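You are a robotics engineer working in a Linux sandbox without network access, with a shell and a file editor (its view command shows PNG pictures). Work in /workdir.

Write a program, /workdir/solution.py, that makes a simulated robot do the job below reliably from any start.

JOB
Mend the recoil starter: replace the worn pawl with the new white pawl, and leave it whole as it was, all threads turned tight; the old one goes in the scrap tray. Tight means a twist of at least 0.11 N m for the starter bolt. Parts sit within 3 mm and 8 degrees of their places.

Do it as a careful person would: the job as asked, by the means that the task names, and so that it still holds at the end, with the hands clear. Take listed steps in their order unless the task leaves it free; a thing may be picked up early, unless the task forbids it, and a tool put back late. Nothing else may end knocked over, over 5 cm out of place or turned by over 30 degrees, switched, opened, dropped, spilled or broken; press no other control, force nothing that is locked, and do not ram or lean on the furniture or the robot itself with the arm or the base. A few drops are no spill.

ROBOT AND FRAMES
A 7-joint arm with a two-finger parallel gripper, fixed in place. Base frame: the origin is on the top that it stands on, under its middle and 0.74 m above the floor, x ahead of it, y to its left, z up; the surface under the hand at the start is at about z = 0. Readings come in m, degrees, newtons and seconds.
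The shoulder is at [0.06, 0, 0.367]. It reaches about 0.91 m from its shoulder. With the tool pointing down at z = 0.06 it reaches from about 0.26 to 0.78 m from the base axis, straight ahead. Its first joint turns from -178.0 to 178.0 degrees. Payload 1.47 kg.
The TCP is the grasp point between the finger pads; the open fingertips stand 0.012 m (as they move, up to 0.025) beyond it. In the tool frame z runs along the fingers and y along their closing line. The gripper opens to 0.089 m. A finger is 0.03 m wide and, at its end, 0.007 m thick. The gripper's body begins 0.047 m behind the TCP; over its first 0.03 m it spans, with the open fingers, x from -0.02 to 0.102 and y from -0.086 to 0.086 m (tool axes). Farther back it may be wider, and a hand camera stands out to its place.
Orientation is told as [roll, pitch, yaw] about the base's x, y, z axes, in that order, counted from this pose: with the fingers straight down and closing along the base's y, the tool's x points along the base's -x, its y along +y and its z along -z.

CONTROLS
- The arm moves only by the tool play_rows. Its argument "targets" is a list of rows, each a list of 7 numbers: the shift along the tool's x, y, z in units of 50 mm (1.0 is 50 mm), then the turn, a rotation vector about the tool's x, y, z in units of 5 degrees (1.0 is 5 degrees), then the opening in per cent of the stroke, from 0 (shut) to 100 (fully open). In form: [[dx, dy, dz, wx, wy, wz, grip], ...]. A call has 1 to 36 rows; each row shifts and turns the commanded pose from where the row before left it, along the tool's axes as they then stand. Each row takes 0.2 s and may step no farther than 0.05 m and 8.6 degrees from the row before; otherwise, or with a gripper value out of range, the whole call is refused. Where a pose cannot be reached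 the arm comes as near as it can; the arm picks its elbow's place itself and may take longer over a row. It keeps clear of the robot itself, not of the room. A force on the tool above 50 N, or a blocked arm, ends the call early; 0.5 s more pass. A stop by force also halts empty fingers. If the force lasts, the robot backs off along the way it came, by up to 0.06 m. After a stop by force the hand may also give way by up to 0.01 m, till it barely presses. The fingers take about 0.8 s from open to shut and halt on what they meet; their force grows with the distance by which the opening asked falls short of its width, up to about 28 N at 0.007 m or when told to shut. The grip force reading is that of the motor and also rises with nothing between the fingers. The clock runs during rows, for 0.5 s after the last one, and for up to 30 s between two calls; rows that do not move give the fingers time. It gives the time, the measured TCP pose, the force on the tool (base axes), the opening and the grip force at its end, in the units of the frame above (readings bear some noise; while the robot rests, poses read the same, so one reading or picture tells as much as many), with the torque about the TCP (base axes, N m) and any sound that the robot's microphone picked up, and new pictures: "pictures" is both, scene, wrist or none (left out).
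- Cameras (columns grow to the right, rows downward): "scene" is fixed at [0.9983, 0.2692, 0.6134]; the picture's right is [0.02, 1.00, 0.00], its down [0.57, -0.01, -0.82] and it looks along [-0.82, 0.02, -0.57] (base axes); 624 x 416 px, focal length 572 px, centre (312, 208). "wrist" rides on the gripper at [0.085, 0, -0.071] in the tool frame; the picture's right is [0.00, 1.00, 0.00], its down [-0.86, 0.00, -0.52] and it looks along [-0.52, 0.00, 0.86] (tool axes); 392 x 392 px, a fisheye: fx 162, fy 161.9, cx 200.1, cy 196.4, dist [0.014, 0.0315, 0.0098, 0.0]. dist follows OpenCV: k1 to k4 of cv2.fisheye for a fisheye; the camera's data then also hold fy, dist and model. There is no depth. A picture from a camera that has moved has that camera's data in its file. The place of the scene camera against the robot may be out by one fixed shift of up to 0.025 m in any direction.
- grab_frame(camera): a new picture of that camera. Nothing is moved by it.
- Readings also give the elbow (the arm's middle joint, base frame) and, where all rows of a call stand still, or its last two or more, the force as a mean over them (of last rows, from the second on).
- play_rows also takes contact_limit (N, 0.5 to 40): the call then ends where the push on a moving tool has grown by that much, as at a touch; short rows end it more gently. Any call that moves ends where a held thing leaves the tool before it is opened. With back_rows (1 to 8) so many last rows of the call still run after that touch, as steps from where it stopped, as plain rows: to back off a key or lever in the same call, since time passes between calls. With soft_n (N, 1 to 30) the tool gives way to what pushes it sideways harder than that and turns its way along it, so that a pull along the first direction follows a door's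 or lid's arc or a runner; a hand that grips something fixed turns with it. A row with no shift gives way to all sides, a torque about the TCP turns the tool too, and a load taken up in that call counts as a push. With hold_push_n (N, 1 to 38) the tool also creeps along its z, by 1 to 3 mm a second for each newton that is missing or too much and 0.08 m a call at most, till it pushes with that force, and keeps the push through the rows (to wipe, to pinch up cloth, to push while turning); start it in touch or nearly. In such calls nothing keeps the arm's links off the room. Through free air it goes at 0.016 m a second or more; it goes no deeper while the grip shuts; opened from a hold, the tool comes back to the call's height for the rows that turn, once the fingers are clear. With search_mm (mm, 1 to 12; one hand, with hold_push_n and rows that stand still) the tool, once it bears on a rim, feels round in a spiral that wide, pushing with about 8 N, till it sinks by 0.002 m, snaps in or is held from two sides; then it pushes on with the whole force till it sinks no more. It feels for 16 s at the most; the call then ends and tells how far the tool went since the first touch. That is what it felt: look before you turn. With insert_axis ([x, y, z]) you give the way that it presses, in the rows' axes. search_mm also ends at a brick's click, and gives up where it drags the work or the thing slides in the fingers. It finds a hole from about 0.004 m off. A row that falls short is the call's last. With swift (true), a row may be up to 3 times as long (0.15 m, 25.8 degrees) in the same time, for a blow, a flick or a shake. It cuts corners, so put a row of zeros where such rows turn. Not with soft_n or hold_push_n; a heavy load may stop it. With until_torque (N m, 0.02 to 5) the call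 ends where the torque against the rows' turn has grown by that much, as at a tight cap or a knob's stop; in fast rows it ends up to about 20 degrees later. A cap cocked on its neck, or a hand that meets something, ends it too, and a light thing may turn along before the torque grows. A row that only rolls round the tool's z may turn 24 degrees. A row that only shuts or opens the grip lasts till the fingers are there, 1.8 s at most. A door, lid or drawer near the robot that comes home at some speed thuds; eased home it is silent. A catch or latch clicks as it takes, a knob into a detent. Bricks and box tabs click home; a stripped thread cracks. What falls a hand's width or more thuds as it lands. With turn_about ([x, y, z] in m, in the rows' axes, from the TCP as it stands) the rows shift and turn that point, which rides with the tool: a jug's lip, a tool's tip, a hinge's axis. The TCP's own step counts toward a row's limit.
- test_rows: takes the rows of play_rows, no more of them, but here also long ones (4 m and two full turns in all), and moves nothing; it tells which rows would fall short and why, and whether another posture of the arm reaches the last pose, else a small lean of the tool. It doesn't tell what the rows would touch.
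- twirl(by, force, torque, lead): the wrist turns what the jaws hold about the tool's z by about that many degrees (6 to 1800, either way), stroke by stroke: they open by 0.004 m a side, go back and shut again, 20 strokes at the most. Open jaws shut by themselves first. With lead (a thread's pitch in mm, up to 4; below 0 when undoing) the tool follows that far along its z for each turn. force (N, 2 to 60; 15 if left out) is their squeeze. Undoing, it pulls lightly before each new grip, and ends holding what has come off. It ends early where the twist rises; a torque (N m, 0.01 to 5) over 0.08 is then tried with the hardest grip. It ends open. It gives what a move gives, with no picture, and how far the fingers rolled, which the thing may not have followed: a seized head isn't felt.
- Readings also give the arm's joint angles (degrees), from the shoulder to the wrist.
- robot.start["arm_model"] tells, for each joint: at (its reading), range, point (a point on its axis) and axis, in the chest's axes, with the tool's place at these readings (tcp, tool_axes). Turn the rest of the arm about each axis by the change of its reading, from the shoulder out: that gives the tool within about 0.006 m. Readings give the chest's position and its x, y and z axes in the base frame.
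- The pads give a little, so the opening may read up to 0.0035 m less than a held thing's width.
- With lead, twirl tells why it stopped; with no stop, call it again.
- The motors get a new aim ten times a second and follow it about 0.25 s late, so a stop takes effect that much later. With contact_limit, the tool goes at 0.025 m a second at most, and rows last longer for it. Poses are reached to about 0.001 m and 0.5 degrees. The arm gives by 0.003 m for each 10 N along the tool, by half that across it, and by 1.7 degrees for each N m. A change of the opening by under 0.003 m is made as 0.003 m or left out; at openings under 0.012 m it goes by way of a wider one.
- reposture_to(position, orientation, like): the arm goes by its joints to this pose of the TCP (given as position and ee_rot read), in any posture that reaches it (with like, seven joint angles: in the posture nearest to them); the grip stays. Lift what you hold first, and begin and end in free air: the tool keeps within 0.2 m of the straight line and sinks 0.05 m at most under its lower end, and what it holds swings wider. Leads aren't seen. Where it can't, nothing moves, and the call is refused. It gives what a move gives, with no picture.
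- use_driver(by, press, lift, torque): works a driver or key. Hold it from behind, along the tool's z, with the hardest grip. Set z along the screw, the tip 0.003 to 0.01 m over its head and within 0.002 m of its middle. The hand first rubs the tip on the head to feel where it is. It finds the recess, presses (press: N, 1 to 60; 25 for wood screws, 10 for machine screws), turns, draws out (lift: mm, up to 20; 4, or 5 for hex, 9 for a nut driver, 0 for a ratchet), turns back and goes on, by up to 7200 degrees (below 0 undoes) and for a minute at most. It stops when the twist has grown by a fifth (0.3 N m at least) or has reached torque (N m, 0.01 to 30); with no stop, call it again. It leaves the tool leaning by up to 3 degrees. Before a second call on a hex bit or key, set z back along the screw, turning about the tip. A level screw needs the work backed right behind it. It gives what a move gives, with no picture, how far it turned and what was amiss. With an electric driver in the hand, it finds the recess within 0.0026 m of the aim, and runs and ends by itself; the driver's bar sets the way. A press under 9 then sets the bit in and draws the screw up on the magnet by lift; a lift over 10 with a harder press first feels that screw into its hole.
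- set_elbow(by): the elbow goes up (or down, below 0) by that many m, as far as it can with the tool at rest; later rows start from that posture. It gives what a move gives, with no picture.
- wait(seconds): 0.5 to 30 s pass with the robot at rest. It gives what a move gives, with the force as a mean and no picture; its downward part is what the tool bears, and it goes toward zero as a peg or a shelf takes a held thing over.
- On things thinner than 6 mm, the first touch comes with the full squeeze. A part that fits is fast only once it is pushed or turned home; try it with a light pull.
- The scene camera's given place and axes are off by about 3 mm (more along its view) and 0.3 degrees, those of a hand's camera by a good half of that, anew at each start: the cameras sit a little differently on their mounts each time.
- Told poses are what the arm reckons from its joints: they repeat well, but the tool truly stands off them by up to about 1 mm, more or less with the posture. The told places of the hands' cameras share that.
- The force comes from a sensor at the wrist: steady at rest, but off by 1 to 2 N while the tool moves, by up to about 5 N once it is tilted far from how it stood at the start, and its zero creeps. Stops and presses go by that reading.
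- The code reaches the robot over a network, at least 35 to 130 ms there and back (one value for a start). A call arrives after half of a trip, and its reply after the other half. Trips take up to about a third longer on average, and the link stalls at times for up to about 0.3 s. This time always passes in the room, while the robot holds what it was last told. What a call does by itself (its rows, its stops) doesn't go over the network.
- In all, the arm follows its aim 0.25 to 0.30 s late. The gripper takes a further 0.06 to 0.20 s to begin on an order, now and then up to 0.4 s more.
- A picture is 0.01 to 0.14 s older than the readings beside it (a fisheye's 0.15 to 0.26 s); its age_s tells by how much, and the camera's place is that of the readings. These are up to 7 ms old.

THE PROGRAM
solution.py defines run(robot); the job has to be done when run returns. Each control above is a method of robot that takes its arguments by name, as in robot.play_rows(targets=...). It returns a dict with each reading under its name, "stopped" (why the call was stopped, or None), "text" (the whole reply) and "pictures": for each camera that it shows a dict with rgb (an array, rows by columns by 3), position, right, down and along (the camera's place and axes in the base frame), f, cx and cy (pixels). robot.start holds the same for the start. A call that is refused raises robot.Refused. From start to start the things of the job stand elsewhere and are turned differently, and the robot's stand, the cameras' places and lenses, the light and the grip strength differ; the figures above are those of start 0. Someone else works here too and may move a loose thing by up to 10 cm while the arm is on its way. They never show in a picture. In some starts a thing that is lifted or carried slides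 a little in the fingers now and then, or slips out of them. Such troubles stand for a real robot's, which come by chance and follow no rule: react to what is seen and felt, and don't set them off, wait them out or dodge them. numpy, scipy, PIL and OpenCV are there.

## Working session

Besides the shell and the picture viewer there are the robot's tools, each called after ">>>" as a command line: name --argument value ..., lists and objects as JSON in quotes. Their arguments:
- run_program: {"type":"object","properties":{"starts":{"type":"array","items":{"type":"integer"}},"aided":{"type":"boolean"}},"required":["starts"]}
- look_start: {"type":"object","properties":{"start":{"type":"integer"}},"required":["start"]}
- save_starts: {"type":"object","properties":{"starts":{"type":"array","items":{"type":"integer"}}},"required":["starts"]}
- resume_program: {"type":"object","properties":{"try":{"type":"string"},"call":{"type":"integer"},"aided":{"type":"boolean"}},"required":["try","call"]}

Start 0 reads:
time: 0.0
position: [0.4154, 0.3354, 0.3456]
ee_rot: [0.0, 0.0, -0.1]
contact_force: [0.0, -0.1, 0.0]
moment: [0.01, 0.0, 0.0]
width: 0.0889
finger_force: 0.0
joint angles: [36.3, 3.0, 7.2, 110.4, -0.4, 66.7, -136.3]
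elbow: [0.1098, 0.0453, 0.6571]
chest position: [0.0002, -0.0001, 0.367]
chest axes: [[1.0, -0.0005, 0.0], [0.0005, 1.0, 0.0], [0.0, 0.0, 1.0]]
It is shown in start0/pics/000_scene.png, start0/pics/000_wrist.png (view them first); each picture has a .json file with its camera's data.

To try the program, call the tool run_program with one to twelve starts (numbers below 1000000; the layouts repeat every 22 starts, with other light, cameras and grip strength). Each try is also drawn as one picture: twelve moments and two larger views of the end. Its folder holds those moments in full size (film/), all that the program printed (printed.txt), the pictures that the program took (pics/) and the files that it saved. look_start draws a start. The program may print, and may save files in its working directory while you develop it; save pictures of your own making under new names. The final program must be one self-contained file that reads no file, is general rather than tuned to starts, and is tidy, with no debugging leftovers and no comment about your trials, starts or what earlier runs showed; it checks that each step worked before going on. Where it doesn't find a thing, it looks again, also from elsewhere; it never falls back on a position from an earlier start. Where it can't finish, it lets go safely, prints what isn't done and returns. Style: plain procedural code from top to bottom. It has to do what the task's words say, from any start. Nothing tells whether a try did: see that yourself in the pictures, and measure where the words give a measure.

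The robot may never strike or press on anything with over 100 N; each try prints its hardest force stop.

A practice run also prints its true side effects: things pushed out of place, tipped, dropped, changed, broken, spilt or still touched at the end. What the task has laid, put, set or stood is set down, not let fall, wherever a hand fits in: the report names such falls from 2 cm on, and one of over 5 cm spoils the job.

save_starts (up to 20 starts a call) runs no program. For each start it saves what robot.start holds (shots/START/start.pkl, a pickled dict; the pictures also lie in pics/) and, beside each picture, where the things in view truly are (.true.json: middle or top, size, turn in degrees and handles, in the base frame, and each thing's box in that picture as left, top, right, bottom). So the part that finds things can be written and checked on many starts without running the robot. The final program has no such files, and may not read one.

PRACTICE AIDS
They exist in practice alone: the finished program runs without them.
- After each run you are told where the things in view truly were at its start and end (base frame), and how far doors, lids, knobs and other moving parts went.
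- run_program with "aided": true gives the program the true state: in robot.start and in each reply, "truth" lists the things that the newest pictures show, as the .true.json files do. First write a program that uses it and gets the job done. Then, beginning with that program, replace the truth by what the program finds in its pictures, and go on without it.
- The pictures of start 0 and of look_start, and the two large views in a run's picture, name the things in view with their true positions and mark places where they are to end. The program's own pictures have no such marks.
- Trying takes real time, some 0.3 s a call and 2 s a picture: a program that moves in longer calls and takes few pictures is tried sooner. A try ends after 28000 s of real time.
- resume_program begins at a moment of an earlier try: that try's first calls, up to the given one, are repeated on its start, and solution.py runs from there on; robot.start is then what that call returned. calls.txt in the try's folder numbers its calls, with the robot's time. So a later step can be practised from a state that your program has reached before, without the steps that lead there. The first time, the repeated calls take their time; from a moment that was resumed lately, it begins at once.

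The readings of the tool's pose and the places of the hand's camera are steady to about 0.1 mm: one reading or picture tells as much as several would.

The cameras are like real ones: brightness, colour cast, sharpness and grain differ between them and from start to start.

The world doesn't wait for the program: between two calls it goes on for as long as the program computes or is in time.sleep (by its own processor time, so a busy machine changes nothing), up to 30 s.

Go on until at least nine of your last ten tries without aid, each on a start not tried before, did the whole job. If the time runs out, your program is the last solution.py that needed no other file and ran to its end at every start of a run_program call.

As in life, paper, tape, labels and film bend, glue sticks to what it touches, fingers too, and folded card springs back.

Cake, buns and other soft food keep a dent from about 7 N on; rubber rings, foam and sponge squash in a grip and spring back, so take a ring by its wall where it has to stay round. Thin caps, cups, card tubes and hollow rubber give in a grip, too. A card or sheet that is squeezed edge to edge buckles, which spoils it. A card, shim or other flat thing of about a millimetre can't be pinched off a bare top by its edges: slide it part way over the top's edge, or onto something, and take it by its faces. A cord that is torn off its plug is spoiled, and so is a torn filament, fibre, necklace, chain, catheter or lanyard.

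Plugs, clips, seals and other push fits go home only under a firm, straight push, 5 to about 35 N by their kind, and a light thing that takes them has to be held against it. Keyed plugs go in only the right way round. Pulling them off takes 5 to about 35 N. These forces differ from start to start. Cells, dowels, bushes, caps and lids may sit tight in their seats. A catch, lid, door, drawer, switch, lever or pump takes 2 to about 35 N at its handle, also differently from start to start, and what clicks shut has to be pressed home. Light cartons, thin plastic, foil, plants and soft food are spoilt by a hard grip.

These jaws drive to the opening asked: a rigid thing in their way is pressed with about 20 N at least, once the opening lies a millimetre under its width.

```bash
cd /workdir; ls -laR . | head -50; cat start0/pics/*.json; nproc; free -g; python3 -c "import cv2, scipy, numpy; print(cv2.__version__, scipy.__version__, numpy.__version__)"
```

```text
.:
total 16
drwxr-xr-x  4 agent agent 4096 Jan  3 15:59 .
drwxr-xr-x 22 root  root  4096 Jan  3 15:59 ..
drwxr-xr-x  2 agent agent 4096 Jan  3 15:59 pics
drwxr-xr-x  3 agent agent 4096 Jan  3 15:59 start0

./pics:
total 8
drwxr-xr-x 2 agent agent 4096 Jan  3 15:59 .
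drwxr-xr-x 4 agent agent 4096 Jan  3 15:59 ..

./start0:
total 12
drwxr-xr-x 3 agent agent 4096 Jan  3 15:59 .
drwxr-xr-x 4 agent agent 4096 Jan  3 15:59 ..
drwxr-xr-x 2 agent agent 4096 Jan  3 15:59 pics

./start0/pics:
total 680
drwxr-xr-x 2 agent agent   4096 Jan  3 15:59 .
drwxr-xr-x 3 agent agent   4096 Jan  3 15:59 ..
-rw-r--r-- 1 agent agent    197 Jan  1  1970 000_scene.json
-rw-r--r-- 1 agent agent 428193 Jan  1  1970 000_scene.png
-rw-r--r-- 1 agent agent    266 Jan  1  1970 000_wrist.json
-rw-r--r-- 1 agent agent 248143 Jan  1  1970 000_wrist.png
{"position": [0.9983, 0.2692, 0.6134], "right": [0.0208, 0.9998, 0.0], "down": [0.5696, -0.0119, -0.8218], "along": [-0.8217, 0.0171, -0.5697], "f": 571.5, "cx": 312.0, "cy": 208.0, "age_s": 0.053}{"position": [0.3293, 0.3352, 0.4159], "right": [0.0005, 1.0, 0.0004], "down": [0.8561, -0.0005, 0.5168], "along": [0.5168, 0.0001, -0.8561], "f": 162.0, "cx": 200.1, "cy": 196.4, "fy": 161.9, "dist": [0.014, 0.0315, 0.0098, 0.0], "model": "fisheye", "age_s": 0.195}2
               total        used        free      shared  buff/cache   available
Mem:               3           0           3           0           0           3
Swap:              0           0           0
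4.12.0 1.16.1 2.3.5
```

View /workdir/start0/pics/000_scene.png

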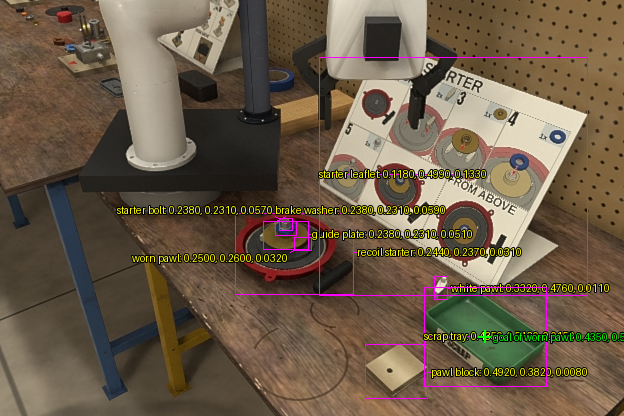

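View /workdir/start0/pics/000_wrist.png

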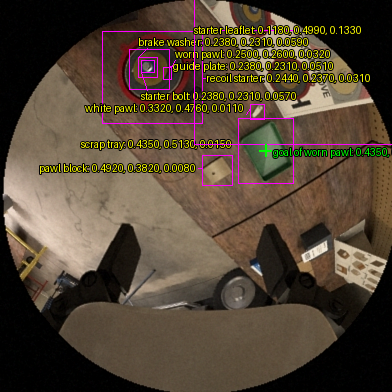

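>>> save_starts --starts '[0,1,2,3,4,5,6,7,8,9,10,11,12,13,14,15,16,17,18,19]'

```text
shots/0: start.pkl, pics/000_scene.true.json, pics/000_wrist.true.json
shots/1: start.pkl, pics/000_scene.true.json, pics/000_wrist.true.json
shots/2: start.pkl, pics/000_scene.true.json, pics/000_wrist.true.json
shots/3: start.pkl, pics/000_scene.true.json, pics/000_wrist.true.json
shots/4: start.pkl, pics/000_scene.true.json, pics/000_wrist.true.json
shots/5: start.pkl, pics/000_scene.true.json, pics/000_wrist.true.json
shots/6: start.pkl, pics/000_scene.true.json, pics/000_wrist.true.json
shots/7: start.pkl, pics/000_scene.true.json, pics/000_wrist.true.json
shots/8: start.pkl, pics/000_scene.true.json, pics/000_wrist.true.json
shots/9: start.pkl, pics/000_scene.true.json, pics/000_wrist.true.json
shots/10: start.pkl, pics/000_scene.true.json, pics/000_wrist.true.json
shots/11: start.pkl, pics/000_scene.true.json, pics/000_wrist.true.json
shots/12: start.pkl, pics/000_scene.true.json, pics/000_wrist.true.json
shots/13: start.pkl, pics/000_scene.true.json, pics/000_wrist.true.json
shots/14: start.pkl, pics/000_scene.true.json, pics/000_wrist.true.json
shots/15: start.pkl, pics/000_scene.true.json, pics/000_wrist.true.json
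shots/16: start.pkl, pics/000_scene.true.json, pics/000_wrist.true.json
shots/17: start.pkl, pics/000_scene.true.json, pics/000_wrist.true.json
shots/18: start.pkl, pics/000_scene.true.json, pics/000_wrist.true.json
shots/19: start.pkl, pics/000_scene.true.json, pics/000_wrist.true.json
```

```bash
cd /workdir; ls -R shots | head -30; cat shots/0/pics/*.true.json
```

```text
shots:
0
1
10
11
12
13
14
15
16
17
18
19
2
3
4
5
6
7
8
9

shots/0:
pics
start.pkl

shots/0/pics:
000_scene.json
000_scene.png
000_scene.true.json
{"time_s": 0.0, "things": [{"name": "recoil starter", "centre": [0.244, 0.237, 0.031], "size": [0.216, 0.175, 0.061], "yaw": 45.0, "tilt": 0, "foot_top_z": [0.0, 0.061], "box": [235, 213, 353, 294]}, {"name": "white pawl", "centre": [0.332, 0.476, 0.011], "size": [0.012, 0.036, 0.022], "yaw": 60.0, "tilt": 180, "foot_top_z": [0.0, 0.022], "box": [434, 276, 447, 299]}, {"name": "guide plate", "centre": [0.238, 0.231, 0.051], "size": [0.074, 0.076, 0.013], "yaw": 45.0, "tilt": 0, "foot_top_z": [0.044, 0.057], "box": [263, 221, 308, 249]}, {"name": "brake washer", "centre": [0.238, 0.231, 0.059], "size": [0.033, 0.033, 0.005], "yaw": 45.0, "tilt": 0, "foot_top_z": [0.057, 0.062], "box": [275, 221, 296, 235]}, {"name": "starter bolt", "centre": [0.238, 0.231, 0.057], "size": [0.021, 0.021, 0.034], "yaw": 45.0, "tilt": 0, "foot_top_z": [0.04, 0.074], "box": [279, 218, 292, 230]}, {"name": "worn pawl", "centre": [0.25, 0.26, 0.032], "size": [0.012, 0.036, 0.022], "yaw": 45.0, "tilt": 0, "foot_top_z": [0.022, 0.043], "box": [294, 237, 311, 250]}, {"name": "scrap", "top": [0.435, 0.513, 0.004], "size": [0.134, 0.094], "yaw": 36.0}, {"name": "pawl block", "centre": [0.492, 0.382, 0.008], "size": [0.052, 0.064, 0.016], "yaw": 36.0, "tilt": 0, "foot_top_z": [0.0, 0.016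], "box": [365, 344, 427, 398]}, {"name": "scrap tray", "centre": [0.435, 0.513, 0.015], "size": [0.14, 0.1, 0.03], "yaw": 36.0, "tilt": 0, "foot_top_z": [0.0, 0.03], "box": [424, 287, 546, 386]}, {"name": "starter leaflet", "centre": [0.118, 0.499, 0.133], "size": [0.42, 0.193, 0.265], "yaw": 38.0, "tilt": 0, "foot_top_z": [0.0, 0.265], "box": [319, 57, 587, 295]}]}{"time_s": 0.0, "things": [{"name": "recoil starter", "centre": [0.244, 0.237, 0.031], "size": [0.216, 0.175, 0.061], "yaw": 45.0, "tilt": 0, "foot_top_z": [0.0, 0.061], "box": [102, 31, 202, 123]}, {"name": "white pawl", "centre": [0.332, 0.476, 0.011], "size": [0.012, 0.036, 0.022], "yaw": 60.0, "tilt": 180, "foot_top_z": [0.0, 0.022], "box": [250, 104, 264, 119]}, {"name": "guide plate", "centre": [0.238, 0.231, 0.051], "size": [0.074, 0.076, 0.013], "yaw": 45.0, "tilt": 0, "foot_top_z": [0.044, 0.057], "box": [129, 49, 169, 89]}, {"name": "brake washer", "centre": [0.238, 0.231, 0.059], "size": [0.033, 0.033, 0.005], "yaw": 45.0, "tilt": 0, "foot_top_z": [0.057, 0.062], "box": [138, 57, 157, 77]}, {"name": "starter bolt", "centre": [0.238, 0.231, 0.057], "size": [0.021, 0.021, 0.034], "yaw": 45.0, "tilt": 0, "foot_top_z": [0.04, 0.074], "box": [141, 60, 154, 72]}, {"name": "worn pawl", "centre": [0.25, 0.26, 0.032], "size": [0.012, 0.036, 0.022], "yaw": 45.0, "tilt": 0, "foot_top_z": [0.022, 0.043], "box": [163, 67, 171, 79]}, {"name": "scrap", "top": [0.435, 0.513, 0.004], "size": [0.134, 0.094], "yaw": 36.0}, {"name": "pawl block", "centre": [0.492, 0.382, 0.008], "size": [0.052, 0.064, 0.016], "yaw": 36.0, "tilt": 0, "foot_top_z": [0.0, 0.016], "box": [202, 155, 232, 185]}, {"name": "scrap tray", "centre": [0.435, 0.513, 0.015], "size": [0.14, 0.1, 0.03], "yaw": 36.0, "tilt": 0, "foot_top_z": [0.0, 0.03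], "box": [238, 118, 293, 183]}, {"name": "starter leaflet", "centre": [0.118, 0.499, 0.133], "size": [0.42, 0.193, 0.265], "yaw": 38.0, "tilt": 0, "foot_top_z": [0.0, 0.265], "box": [194, -4, 397, 144]}]}
```

```bash
cd /workdir; cat > info.py <<'E'
import pickle, json, numpy as np
for s in range(20):
    d=pickle.load(open(f'shots/{s}/start.pkl','rb'))
    if s==0:
        for k,v in d.items():
            if k!='pictures': print(k, v)
        for c,p in d['pictures'].items():
            print(c,{k:(v if k!='rgb' else v.shape) for k,v in p.items()})
    T={}
    for c in ('scene','wrist'):
        for t in json.load(open(f'shots/{s}/pics/000_{c}.true.json'))['things']: T[t['name']]=t
    print('---',s,d['position'],d['ee_rot'],d['pictures']['scene']['position'],d['pictures']['scene']['along'],d['pictures']['scene']['f'],d['pictures']['wrist']['f'])
    for n,t in T.items():
        print('   ',n,t.get('centre',t.get('top')),t['size'],t['yaw'],t.get('tilt'))
E
python3 info.py
```

```text
stopped None
text time: 0.0
position: [0.4154, 0.3354, 0.3456]
ee_rot: [0.0, 0.0, -0.1]
contact_force: [0.0, -0.1, 0.0]
moment: [0.01, 0.0, 0.0]
width: 0.0889
finger_force: 0.0
joint angles: [36.3, 3.0, 7.2, 110.4, -0.4, 66.7, -136.3]
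elbow: [0.1098, 0.0453, 0.6571]
chest position: [0.0002, -0.0001, 0.367]
chest axes: [[1.0, -0.0005, 0.0], [0.0005, 1.0, 0.0], [0.0, 0.0, 1.0]]
time 0.0
position [0.4154, 0.3354, 0.3456]
ee_rot [0.0, 0.0, -0.1]
contact_force [0.0, -0.1, 0.0]
moment [0.01, 0.0, 0.0]
width 0.0889
finger_force 0.0
joint angles [36.3, 3.0, 7.2, 110.4, -0.4, 66.7, -136.3]
elbow [0.1098, 0.0453, 0.6571]
chest position [0.0002, -0.0001, 0.367]
chest axes [[1.0, -0.0005, 0.0], [0.0005, 1.0, 0.0], [0.0, 0.0, 1.0]]
arm_model {'at': [36.3, 2.98, 7.23, 110.37, -0.39, 66.65, -136.3], 'range': [[-175.0, 175.0], [-116.0, 118.0], [-175.0, 175.0], [-3.0, 181.0], [-175.0, 175.0], [-95.0, 178.0], [-175.0, 175.0]], 'point': [[0.06, 0.0, 0.0], [0.06, 0.0, 0.0], [0.0723, 0.009, 0.2926], [0.1103, 0.0451, 0.2899], [0.3603, 0.2831, 0.2254], [0.3603, 0.2831, 0.2254], [0.4153, 0.3357, 0.1285]], 'axis': [[0.0, 0.0, 1.0], [-0.592, 0.8059, 0.0], [0.0419, 0.0308, 0.9986], [-0.6886, 0.7251, 0.0065], [0.664, 0.6342, -0.3961], [-0.6906, 0.7233, 0.0003], [0.0, 0.0004, -1.0]], 'slides': [False, False, False, False, False, False, False], 'tcp': [0.4153, 0.3357, -0.0213], 'tool_axes': [[-1.0, 0.0005, 0.0], [0.0005, 1.0, 0.0004], [0.0, 0.0004, -1.0]]}
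scene {'position': array([0.9983, 0.2692, 0.6134]), 'right': array([0.0208, 0.9998, 0.    ]), 'down': array([ 0.5696, -0.0119, -0.8218]), 'along': array([-0.8217,  0.0171, -0.5697]), 'f': 571.5, 'cx': 312.0, 'cy': 208.0, 'age_s': 0.053, 'rgb': (416, 624, 3)}
wrist {'position': array([0.3293, 0.3352, 0.4159]), 'right': array([5.e-04, 1.e+00, 4.e-04]), 'down': array([ 8.561e-01, -5.000e-04,  5.168e-01]), 'along': array([ 5.168e-01,  1.000e-04, -8.561e-01]), 'f': 162.0, 'cx': 200.1, 'cy': 196.4, 'fy': 161.9, 'dist': array([0.014 , 0.0315, 0.0098, 0.    ]), 'model': 'fisheye', 'age_s': 0.195, 'rgb': (392, 392, 3)}
--- 0 [0.4154, 0.3354, 0.3456] [0.0, 0.0, -0.1] [0.9983 0.2692 0.6134] [-0.8217  0.0171 -0.5697] 571.5 162.0
    recoil starter [0.244, 0.237, 0.031] [0.216, 0.175, 0.061] 45.0 0
    white pawl [0.332, 0.476, 0.011] [0.012, 0.036, 0.022] 60.0 180
    guide plate [0.238, 0.231, 0.051] [0.074, 0.076, 0.013] 45.0 0
    brake washer [0.238, 0.231, 0.059] [0.033, 0.033, 0.005] 45.0 0
    starter bolt [0.238, 0.231, 0.057] [0.021, 0.021, 0.034] 45.0 0
    worn pawl [0.25, 0.26, 0.032] [0.012, 0.036, 0.022] 45.0 0
    scrap [0.435, 0.513, 0.004] [0.134, 0.094] 36.0 None
    pawl block [0.492, 0.382, 0.008] [0.052, 0.064, 0.016] 36.0 0
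    scrap tray [0.435, 0.513, 0.015] [0.14, 0.1, 0.03] 36.0 0
    starter leaflet [0.118, 0.499, 0.133] [0.42, 0.193, 0.265] 38.0 0
--- 1 [0.1682, 0.3277, 0.3074] [0.0, 0.0, 0.0] [0.3948 0.4454 0.9752] [ 0.0127 -0.1878 -0.9821] 498.3 162.0
    recoil starter [0.483, 0.21, 0.031] [0.216, 0.175, 0.061] 112.0 0
    white pawl [0.283, 0.196, 0.011] [0.012, 0.036, 0.022] 94.0 180
    guide plate [0.486, 0.203, 0.051] [0.074, 0.076, 0.013] 112.0 0
    brake washer [0.486, 0.203, 0.059] [0.033, 0.033, 0.005] 112.0 0
    starter bolt [0.486, 0.203, 0.057] [0.021, 0.021, 0.034] 112.0 0
    scrap [0.211, 0.287, 0.004] [0.134, 0.094] -28.0 None
    scrap tray [0.211, 0.287, 0.015] [0.14, 0.1, 0.03] -28.0 0
    pawl block [0.079, 0.278, 0.008] [0.052, 0.064, 0.016] 177.0 0
--- 2 [0.4369, 0.3073, 0.3521] [0.0, -0.1, 0.1] [ 0.6974 -0.086   0.926 ] [-0.2262  0.2326 -0.9459] 398.7 162.0
    recoil starter [0.305, 0.154, 0.031] [0.216, 0.175, 0.061] -7.0 0
    white pawl [0.589, 0.101, 0.011] [0.012, 0.036, 0.022] 150.0 180
    guide plate [0.297, 0.156, 0.051] [0.074, 0.076, 0.013] -7.0 0
    brake washer [0.297, 0.156, 0.059] [0.033, 0.033, 0.005] -7.0 0
    starter bolt [0.297, 0.156, 0.057] [0.021, 0.021, 0.034] -7.0 0
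    scrap [0.598, 0.297, 0.004] [0.134, 0.094] 11.0 None
    starter leaflet [0.281, 0.461, 0.133] [0.42, 0.193, 0.265] 27.0 0
    scrap tray [0.598, 0.297, 0.015] [0.14, 0.1, 0.03] 11.0 0
    pawl block [0.596, 0.154, 0.008] [0.052, 0.064, 0.016] 11.0 0
--- 3 [0.4736, 0.2469, 0.2783] [0.0, 0.0, 0.0] [0.1251 0.7515 0.7497] [ 0.3448 -0.621  -0.7039] 571.5 162.0
    recoil starter [0.409, 0.254, 0.031] [0.216, 0.175, 0.061] 164.0 0
    white pawl [0.37, 0.124, 0.011] [0.012, 0.036, 0.022] 69.0 180
    guide plate [0.417, 0.251, 0.051] [0.074, 0.076, 0.013] 164.0 0
    brake washer [0.417, 0.251, 0.059] [0.033, 0.033, 0.005] 164.0 0
    starter bolt [0.417, 0.251, 0.057] [0.021, 0.021, 0.034] 164.0 0
    worn pawl [0.386, 0.248, 0.032] [0.012, 0.036, 0.022] 164.0 0
    scrap [0.182, 0.207, 0.004] [0.134, 0.094] 88.0 None
    scrap tray [0.182, 0.207, 0.015] [0.14, 0.1, 0.03] 88.0 0
    starter leaflet [0.39, -0.128, 0.133] [0.42, 0.193, 0.265] 160.0 0
--- 4 [0.0953, 0.4034, 0.2528] [0.0, 0.0, 0.0] [ 0.4002 -0.0828  1.0005] [-0.0982  0.3681 -0.9246] 491.4 162.0
    recoil starter [0.284, 0.329, 0.031] [0.216, 0.175, 0.061] 41.0 0
    white pawl [0.428, 0.234, 0.011] [0.012, 0.036, 0.022] 147.0 180
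    guide plate [0.278, 0.324, 0.051] [0.074, 0.076, 0.013] 41.0 0
    brake washer [0.278, 0.324, 0.059] [0.033, 0.033, 0.005] 41.0 0
    starter bolt [0.278, 0.324, 0.057] [0.021, 0.021, 0.034] 41.0 0
    scrap [0.456, 0.523, 0.004] [0.134, 0.094] 34.0 None
    starter leaflet [0.007, 0.518, 0.133] [0.42, 0.193, 0.265] 36.0 0
    length of timber [-0.238, 0.245, 0.019] [0.38, 0.089, 0.038] 121.0 0
--- 5 [-0.0192, 0.3764, 0.2611] [0.0, 0.0, 0.0] [0.6492 0.3902 0.9142] [-0.4187 -0.0966 -0.903 ] 478.2 162.0
    recoil starter [0.232, 0.251, 0.031] [0.216, 0.175, 0.061] 1.0 0
    white pawl [0.371, 0.406, 0.011] [0.012, 0.036, 0.022] -60.0 180
    guide plate [0.224, 0.251, 0.051] [0.074, 0.076, 0.013] 1.0 0
    brake washer [0.224, 0.251, 0.059] [0.033, 0.033, 0.005] 1.0 0
    starter bolt [0.224, 0.251, 0.057] [0.021, 0.021, 0.034] 1.0 0
    worn pawl [0.253, 0.263, 0.032] [0.012, 0.036, 0.022] 1.0 0
    scrap [0.437, 0.547, 0.004] [0.134, 0.094] 35.0 None
    starter leaflet [0.123, 0.612, 0.133] [0.42, 0.193, 0.265] 35.0 0
    length of timber [-0.252, 0.259, 0.019] [0.38, 0.089, 0.038] 122.0 0
--- 6 [0.1425, 0.3863, 0.3086] [0.0, 0.0, 0.0] [0.5499 0.205  1.0241] [-0.1301  0.1615 -0.9783] 553.0 162.0
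    recoil starter [0.295, 0.364, 0.031] [0.216, 0.175, 0.061] -8.0 0
    white pawl [0.602, 0.495, 0.011] [0.012, 0.036, 0.022] 87.0 180
    guide plate [0.287, 0.365, 0.051] [0.074, 0.076, 0.013] -8.0 0
    brake washer [0.287, 0.365, 0.059] [0.033, 0.033, 0.005] -8.0 0
    starter bolt [0.287, 0.365, 0.057] [0.021, 0.021, 0.034] -8.0 0
    scrap [0.445, 0.586, 0.004] [0.134, 0.094] 37.0 None
    starter leaflet [0.007, 0.49, 0.133] [0.42, 0.193, 0.265] 32.0 0
--- 7 [0.4716, 0.251, 0.2724] [0.0, -0.1, 0.0] [1.0618 0.2588 0.7372] [-0.7578  0.016  -0.6523] 571.5 162.0
    recoil starter [0.377, 0.257, 0.031] [0.216, 0.175, 0.061] 35.0 0
    white pawl [0.576, 0.325, 0.011] [0.012, 0.036, 0.022] 83.0 180
    guide plate [0.371, 0.252, 0.051] [0.074, 0.076, 0.013] 35.0 0
    brake washer [0.371, 0.252, 0.059] [0.033, 0.033, 0.005] 35.0 0
    starter bolt [0.371, 0.252, 0.057] [0.021, 0.021, 0.034] 35.0 0
    worn pawl [0.387, 0.279, 0.032] [0.012, 0.036, 0.022] 35.0 0
    scrap [0.497, 0.511, 0.004] [0.134, 0.094] 31.0 None
    pawl block [0.542, 0.375, 0.008] [0.052, 0.064, 0.016] 31.0 0
    scrap tray [0.497, 0.511, 0.015] [0.14, 0.1, 0.03] 31.0 0
--- 8 [0.2435, 0.3818, 0.3485] [0.0, 0.0, 0.0] [1.0662 0.1435 0.6827] [-0.7804  0.2071 -0.59  ] 571.5 162.0
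    recoil starter [0.302, 0.331, 0.031] [0.216, 0.175, 0.061] 31.0 0
    white pawl [0.547, 0.359, 0.011] [0.012, 0.036, 0.022] -172.0 180
    guide plate [0.295, 0.327, 0.051] [0.074, 0.076, 0.013] 31.0 0
    brake washer [0.295, 0.327, 0.059] [0.033, 0.033, 0.005] 31.0 0
    starter bolt [0.295, 0.327, 0.057] [0.021, 0.021, 0.034] 31.0 0
    worn pawl [0.314, 0.352, 0.032] [0.012, 0.036, 0.022] 31.0 0
    scrap [0.43, 0.542, 0.004] [0.134, 0.094] 37.0 None
    starter leaflet [-0.017, 0.468, 0.133] [0.42, 0.193, 0.265] 26.0 0
    scrap tray [0.43, 0.542, 0.015] [0.14, 0.1, 0.03] 37.0 0
    pawl block [0.491, 0.413, 0.008] [0.052, 0.064, 0.016] 37.0 0
--- 9 [0.1512, -0.3839, 0.3499] [-0.1, -0.1, 0.0] [-0.1855 -0.5014  0.926 ] [ 0.2641  0.1127 -0.9579] 481.8 162.0
    recoil starter [0.028, -0.239, 0.031] [0.216, 0.175, 0.061] -97.0 0
    white pawl [0.099, -0.68, 0.011] [0.012, 0.036, 0.022] 111.0 180
    guide plate [0.029, -0.231, 0.051] [0.074, 0.076, 0.013] -97.0 0
    brake washer [0.029, -0.231, 0.059] [0.033, 0.033, 0.005] -97.0 0
    starter bolt [0.029, -0.231, 0.057] [0.021, 0.021, 0.034] -97.0 0
    worn pawl [0.037, -0.262, 0.032] [0.012, 0.036, 0.022] -97.0 0
    scrap [0.1, -0.51, 0.004] [0.134, 0.094] 1.0 None
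    starter leaflet [0.333, -0.37, 0.133] [0.42, 0.193, 0.265] -97.0 0
    scrap tray [0.1, -0.51, 0.015] [0.14, 0.1, 0.03] 1.0 0
    pawl block [0.016, -0.615, 0.008] [0.052, 0.064, 0.016] -91.0 0
--- 10 [0.4223, -0.1888, 0.3237] [0.0, 0.0, 0.1] [ 0.0896 -0.6234  0.964 ] [ 0.2197  0.3071 -0.926 ] 440.1 162.0
    recoil starter [0.13, -0.223, 0.031] [0.216, 0.175, 0.061] -48.0 0
    white pawl [0.514, -0.603, 0.011] [0.012, 0.036, 0.022] 73.0 180
    guide plate [0.125, -0.217, 0.051] [0.074, 0.076, 0.013] -48.0 0
    brake washer [0.125, -0.217, 0.059] [0.033, 0.033, 0.005] -48.0 0
    starter bolt [0.125, -0.217, 0.057] [0.021, 0.021, 0.034] -48.0 0
    worn pawl [0.153, -0.23, 0.032] [0.012, 0.036, 0.022] -48.0 0
    scrap [0.372, -0.277, 0.004] [0.134, 0.094] 115.0 None
    starter leaflet [0.591, -0.084, 0.133] [0.42, 0.193, 0.265] -60.0 0
    scrap tray [0.372, -0.277, 0.015] [0.14, 0.1, 0.03] 115.0 0
--- 11 [0.4565, 0.0755, 0.3253] [0.0, 0.0, 0.0] [ 0.7532 -0.0896  0.9061] [-0.2812  0.1351 -0.9501] 436.3 162.0
    recoil starter [0.367, 0.055, 0.031] [0.216, 0.175, 0.061] -20.0 0
    white pawl [0.739, 0.06, 0.011] [0.012, 0.036, 0.022] -110.0 180
    guide plate [0.359, 0.058, 0.051] [0.074, 0.076, 0.013] -20.0 0
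    brake washer [0.359, 0.058, 0.059] [0.033, 0.033, 0.005] -20.0 0
    starter bolt [0.359, 0.058, 0.057] [0.021, 0.021, 0.034] -20.0 0
    worn pawl [0.391, 0.06, 0.032] [0.012, 0.036, 0.022] -20.0 0
    scrap [0.691, 0.17, 0.004] [0.134, 0.094] -1.0 None
    pawl block [0.659, 0.03, 0.008] [0.052, 0.064, 0.016] -1.0 0
    scrap tray [0.691, 0.17, 0.015] [0.14, 0.1, 0.03] -1.0 0
    starter leaflet [0.471, 0.413, 0.133] [0.42, 0.193, 0.265] 0.0 0
--- 12 [0.4341, 0.3109, 0.3153] [0.0, 0.0, 0.1] [ 0.3319 -0.137   0.9701] [ 0.1468  0.2629 -0.9536] 571.5 162.0
    recoil starter [0.383, 0.119, 0.031] [0.216, 0.175, 0.061] -14.0 0
    white pawl [0.525, 0.012, 0.011] [0.012, 0.036, 0.022] -130.0 180
    guide plate [0.375, 0.121, 0.051] [0.074, 0.076, 0.013] -14.0 0
    brake washer [0.375, 0.121, 0.059] [0.033, 0.033, 0.005] -14.0 0
    starter bolt [0.375, 0.121, 0.057] [0.021, 0.021, 0.034] -14.0 0
    scrap [0.671, 0.172, 0.004] [0.134, 0.094] -2.0 None
    starter leaflet [0.334, 0.363, 0.133] [0.42, 0.193, 0.265] -4.0 0
    scrap tray [0.671, 0.172, 0.015] [0.14, 0.1, 0.03] -2.0 0
--- 13 [0.2266, -0.2898, 0.2764] [0.0, 0.0, 0.1] [ 0.5208 -0.1055  0.9873] [-0.2424 -0.1174 -0.963 ] 468.8 162.0
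    recoil starter [0.329, -0.409, 0.031] [0.216, 0.175, 0.061] 43.0 0
    white pawl [0.2, 0.092, 0.011] [0.012, 0.036, 0.022] 18.0 180
    guide plate [0.323, -0.414, 0.051] [0.074, 0.076, 0.013] 43.0 0
    brake washer [0.323, -0.414, 0.059] [0.033, 0.033, 0.005] 43.0 0
    starter bolt [0.323, -0.414, 0.057] [0.021, 0.021, 0.034] 43.0 0
    worn pawl [0.336, -0.386, 0.032] [0.012, 0.036, 0.022] 43.0 0
    scrap [0.231, -0.138, 0.004] [0.134, 0.094] 163.0 None
    starter leaflet [0.022, -0.407, 0.133] [0.42, 0.193, 0.265] 92.0 0
    scrap tray [0.231, -0.138, 0.015] [0.14, 0.1, 0.03] 163.0 0
    pawl block [0.256, 0.066, 0.008] [0.052, 0.064, 0.016] 124.0 0
--- 14 [0.4544, 0.2656, 0.2783] [0.0, 0.0, 0.0] [ 0.5147 -0.2059  0.9729] [-0.0502  0.3177 -0.9468] 457.4 162.0
    recoil starter [0.313, 0.152, 0.031] [0.216, 0.175, 0.061] 84.0 0
    white pawl [0.473, 0.03, 0.011] [0.012, 0.036, 0.022] -176.0 180
    guide plate [0.312, 0.144, 0.051] [0.074, 0.076, 0.013] 84.0 0
    brake washer [0.312, 0.144, 0.059] [0.033, 0.033, 0.005] 84.0 0
    starter bolt [0.312, 0.144, 0.057] [0.021, 0.021, 0.034] 84.0 0
    worn pawl [0.303, 0.174, 0.032] [0.012, 0.036, 0.022] 84.0 0
    scrap [0.625, 0.277, 0.004] [0.134, 0.094] 8.0 None
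    starter leaflet [0.317, 0.483, 0.133] [0.42, 0.193, 0.265] 10.0 0
    scrap tray [0.625, 0.277, 0.015] [0.14, 0.1, 0.03] 8.0 0
    pawl block [0.615, 0.134, 0.008] [0.052, 0.064, 0.016] 8.0 0
--- 15 [0.4882, 0.2166, 0.2741] [-0.1, -0.1, 0.0] [ 0.4928 -0.2699  0.9989] [-0.0027  0.3042 -0.9526] 417.8 162.0
    recoil starter [0.334, 0.089, 0.031] [0.216, 0.175, 0.061] 3.0 0
    white pawl [0.498, -0.085, 0.006] [0.012, 0.036, 0.022] 100.0 90
    guide plate [0.326, 0.088, 0.051] [0.074, 0.076, 0.013] 3.0 0
    brake washer [0.326, 0.088, 0.059] [0.033, 0.033, 0.005] 3.0 0
    starter bolt [0.326, 0.088, 0.057] [0.021, 0.021, 0.034] 3.0 0
    worn pawl [0.355, 0.101, 0.032] [0.012, 0.036, 0.022] 3.0 0
    scrap [0.665, 0.133, 0.004] [0.134, 0.094] -5.0 None
    starter leaflet [0.314, 0.403, 0.133] [0.42, 0.193, 0.265] 1.0 0
    scrap tray [0.665, 0.133, 0.015] [0.14, 0.1, 0.03] -5.0 0
    pawl block [0.532, -0.056, 0.008] [0.052, 0.064, 0.016] -13.0 0
--- 16 [0.3195, -0.2392, 0.2612] [0.0, 0.0, 0.0] [ 0.2839 -0.4832  0.9629] [ 0.063   0.2967 -0.9529] 451.0 162.0
    recoil starter [0.253, -0.161, 0.031] [0.216, 0.175, 0.061] -80.0 0
    white pawl [0.41, -0.34, 0.011] [0.012, 0.036, 0.022] 152.0 180
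    guide plate [0.252, -0.153, 0.051] [0.074, 0.076, 0.013] -80.0 0
    brake washer [0.252, -0.153, 0.059] [0.033, 0.033, 0.005] -80.0 0
    starter bolt [0.252, -0.153, 0.057] [0.021, 0.021, 0.034] -80.0 0
    scrap [0.592, -0.328, 0.004] [0.134, 0.094] -45.0 None
    pawl block [0.472, -0.407, 0.008] [0.052, 0.064, 0.016] -45.0 0
    scrap tray [0.592, -0.328, 0.015] [0.14, 0.1, 0.03] -45.0 0
    starter leaflet [0.545, 0.039, 0.133] [0.42, 0.193, 0.265] -53.0 0
--- 17 [0.4425, 0.1353, 0.3159] [0.0, 0.0, -0.1] [ 0.4537 -0.3221  1.275 ] [-0.022   0.3065 -0.9516] 571.5 162.0
    recoil starter [0.302, 0.129, 0.031] [0.216, 0.175, 0.061] 47.0 0
    white pawl [0.519, -0.028, 0.011] [0.012, 0.036, 0.022] -116.0 180
    guide plate [0.297, 0.123, 0.051] [0.074, 0.076, 0.013] 47.0 0
    brake washer [0.297, 0.123, 0.059] [0.033, 0.033, 0.005] 47.0 0
    starter bolt [0.297, 0.123, 0.057] [0.021, 0.021, 0.034] 47.0 0
    scrap [0.565, 0.129, 0.004] [0.134, 0.094] -86.0 None
    scrap tray [0.565, 0.129, 0.015] [0.14, 0.1, 0.03] -86.0 0
    pawl block [0.656, 0.091, 0.008] [0.052, 0.064, 0.016] 3.0 0
    starter leaflet [0.367, 0.453, 0.133] [0.42, 0.193, 0.265] 4.0 0
--- 18 [0.2986, 0.3119, 0.3026] [0.0, 0.0, -0.1] [ 0.5121 -0.0107  0.9576] [-0.066   0.2417 -0.9681] 504.6 162.0
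    recoil starter [0.371, 0.163, 0.031] [0.216, 0.175, 0.061] 80.0 0
    white pawl [0.572, 0.278, 0.011] [0.012, 0.036, 0.022] 111.0 180
    guide plate [0.369, 0.155, 0.051] [0.074, 0.076, 0.013] 80.0 0
    brake washer [0.369, 0.155, 0.059] [0.033, 0.033, 0.005] 80.0 0
    starter bolt [0.369, 0.155, 0.057] [0.021, 0.021, 0.034] 80.0 0
    scrap [0.586, 0.341, 0.004] [0.134, 0.094] 14.0 None
    starter leaflet [0.24, 0.505, 0.133] [0.42, 0.193, 0.265] 19.0 0
    scrap tray [0.586, 0.341, 0.015] [0.14, 0.1, 0.03] 14.0 0
    pawl block [0.592, 0.198, 0.008] [0.052, 0.064, 0.016] 14.0 0
--- 19 [0.241, -0.3612, 0.2789] [-0.1, -0.1, -0.1] [-0.4075 -0.0189  0.7447] [ 0.7353 -0.2471 -0.6311] 571.5 162.0
    recoil starter [0.251, -0.116, 0.031] [0.216, 0.175, 0.061] -51.0 0
    white pawl [0.106, -0.294, 0.011] [0.012, 0.036, 0.022] -124.0 180
    guide plate [0.246, -0.109, 0.051] [0.074, 0.076, 0.013] -51.0 0
    brake washer [0.246, -0.109, 0.059] [0.033, 0.033, 0.005] -51.0 0
    starter bolt [0.246, -0.109, 0.057] [0.021, 0.021, 0.034] -51.0 0
    scrap [0.419, -0.28, 0.004] [0.134, 0.094] -56.0 None
    pawl block [0.286, -0.333, 0.008] [0.052, 0.064, 0.016] -56.0 0
    scrap tray [0.419, -0.28, 0.015] [0.14, 0.1, 0.03] -56.0 0
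```

```bash
cd /workdir; cat > m.py <<'E'
import pickle, numpy as np, cv2
ims=[pickle.load(open(f'shots/{s}/start.pkl','rb'))['pictures']['scene']['rgb'] for s in range(20)]
for k in range(2):
    rows=[np.hstack(ims[k*9+i*3:k*9+i*3+3]) for i in range(3)]
    cv2.imwrite(f'pics/m{k}.png',np.vstack(rows)[:,:,::-1])
cv2.imwrite('pics/s0.png',cv2.resize(ims[0][40:416,220:624,::-1],None,fx=3.5,fy=3.5,interpolation=cv2.INTER_CUBIC))
E
python3 m.py
```

```text
(no output)
```

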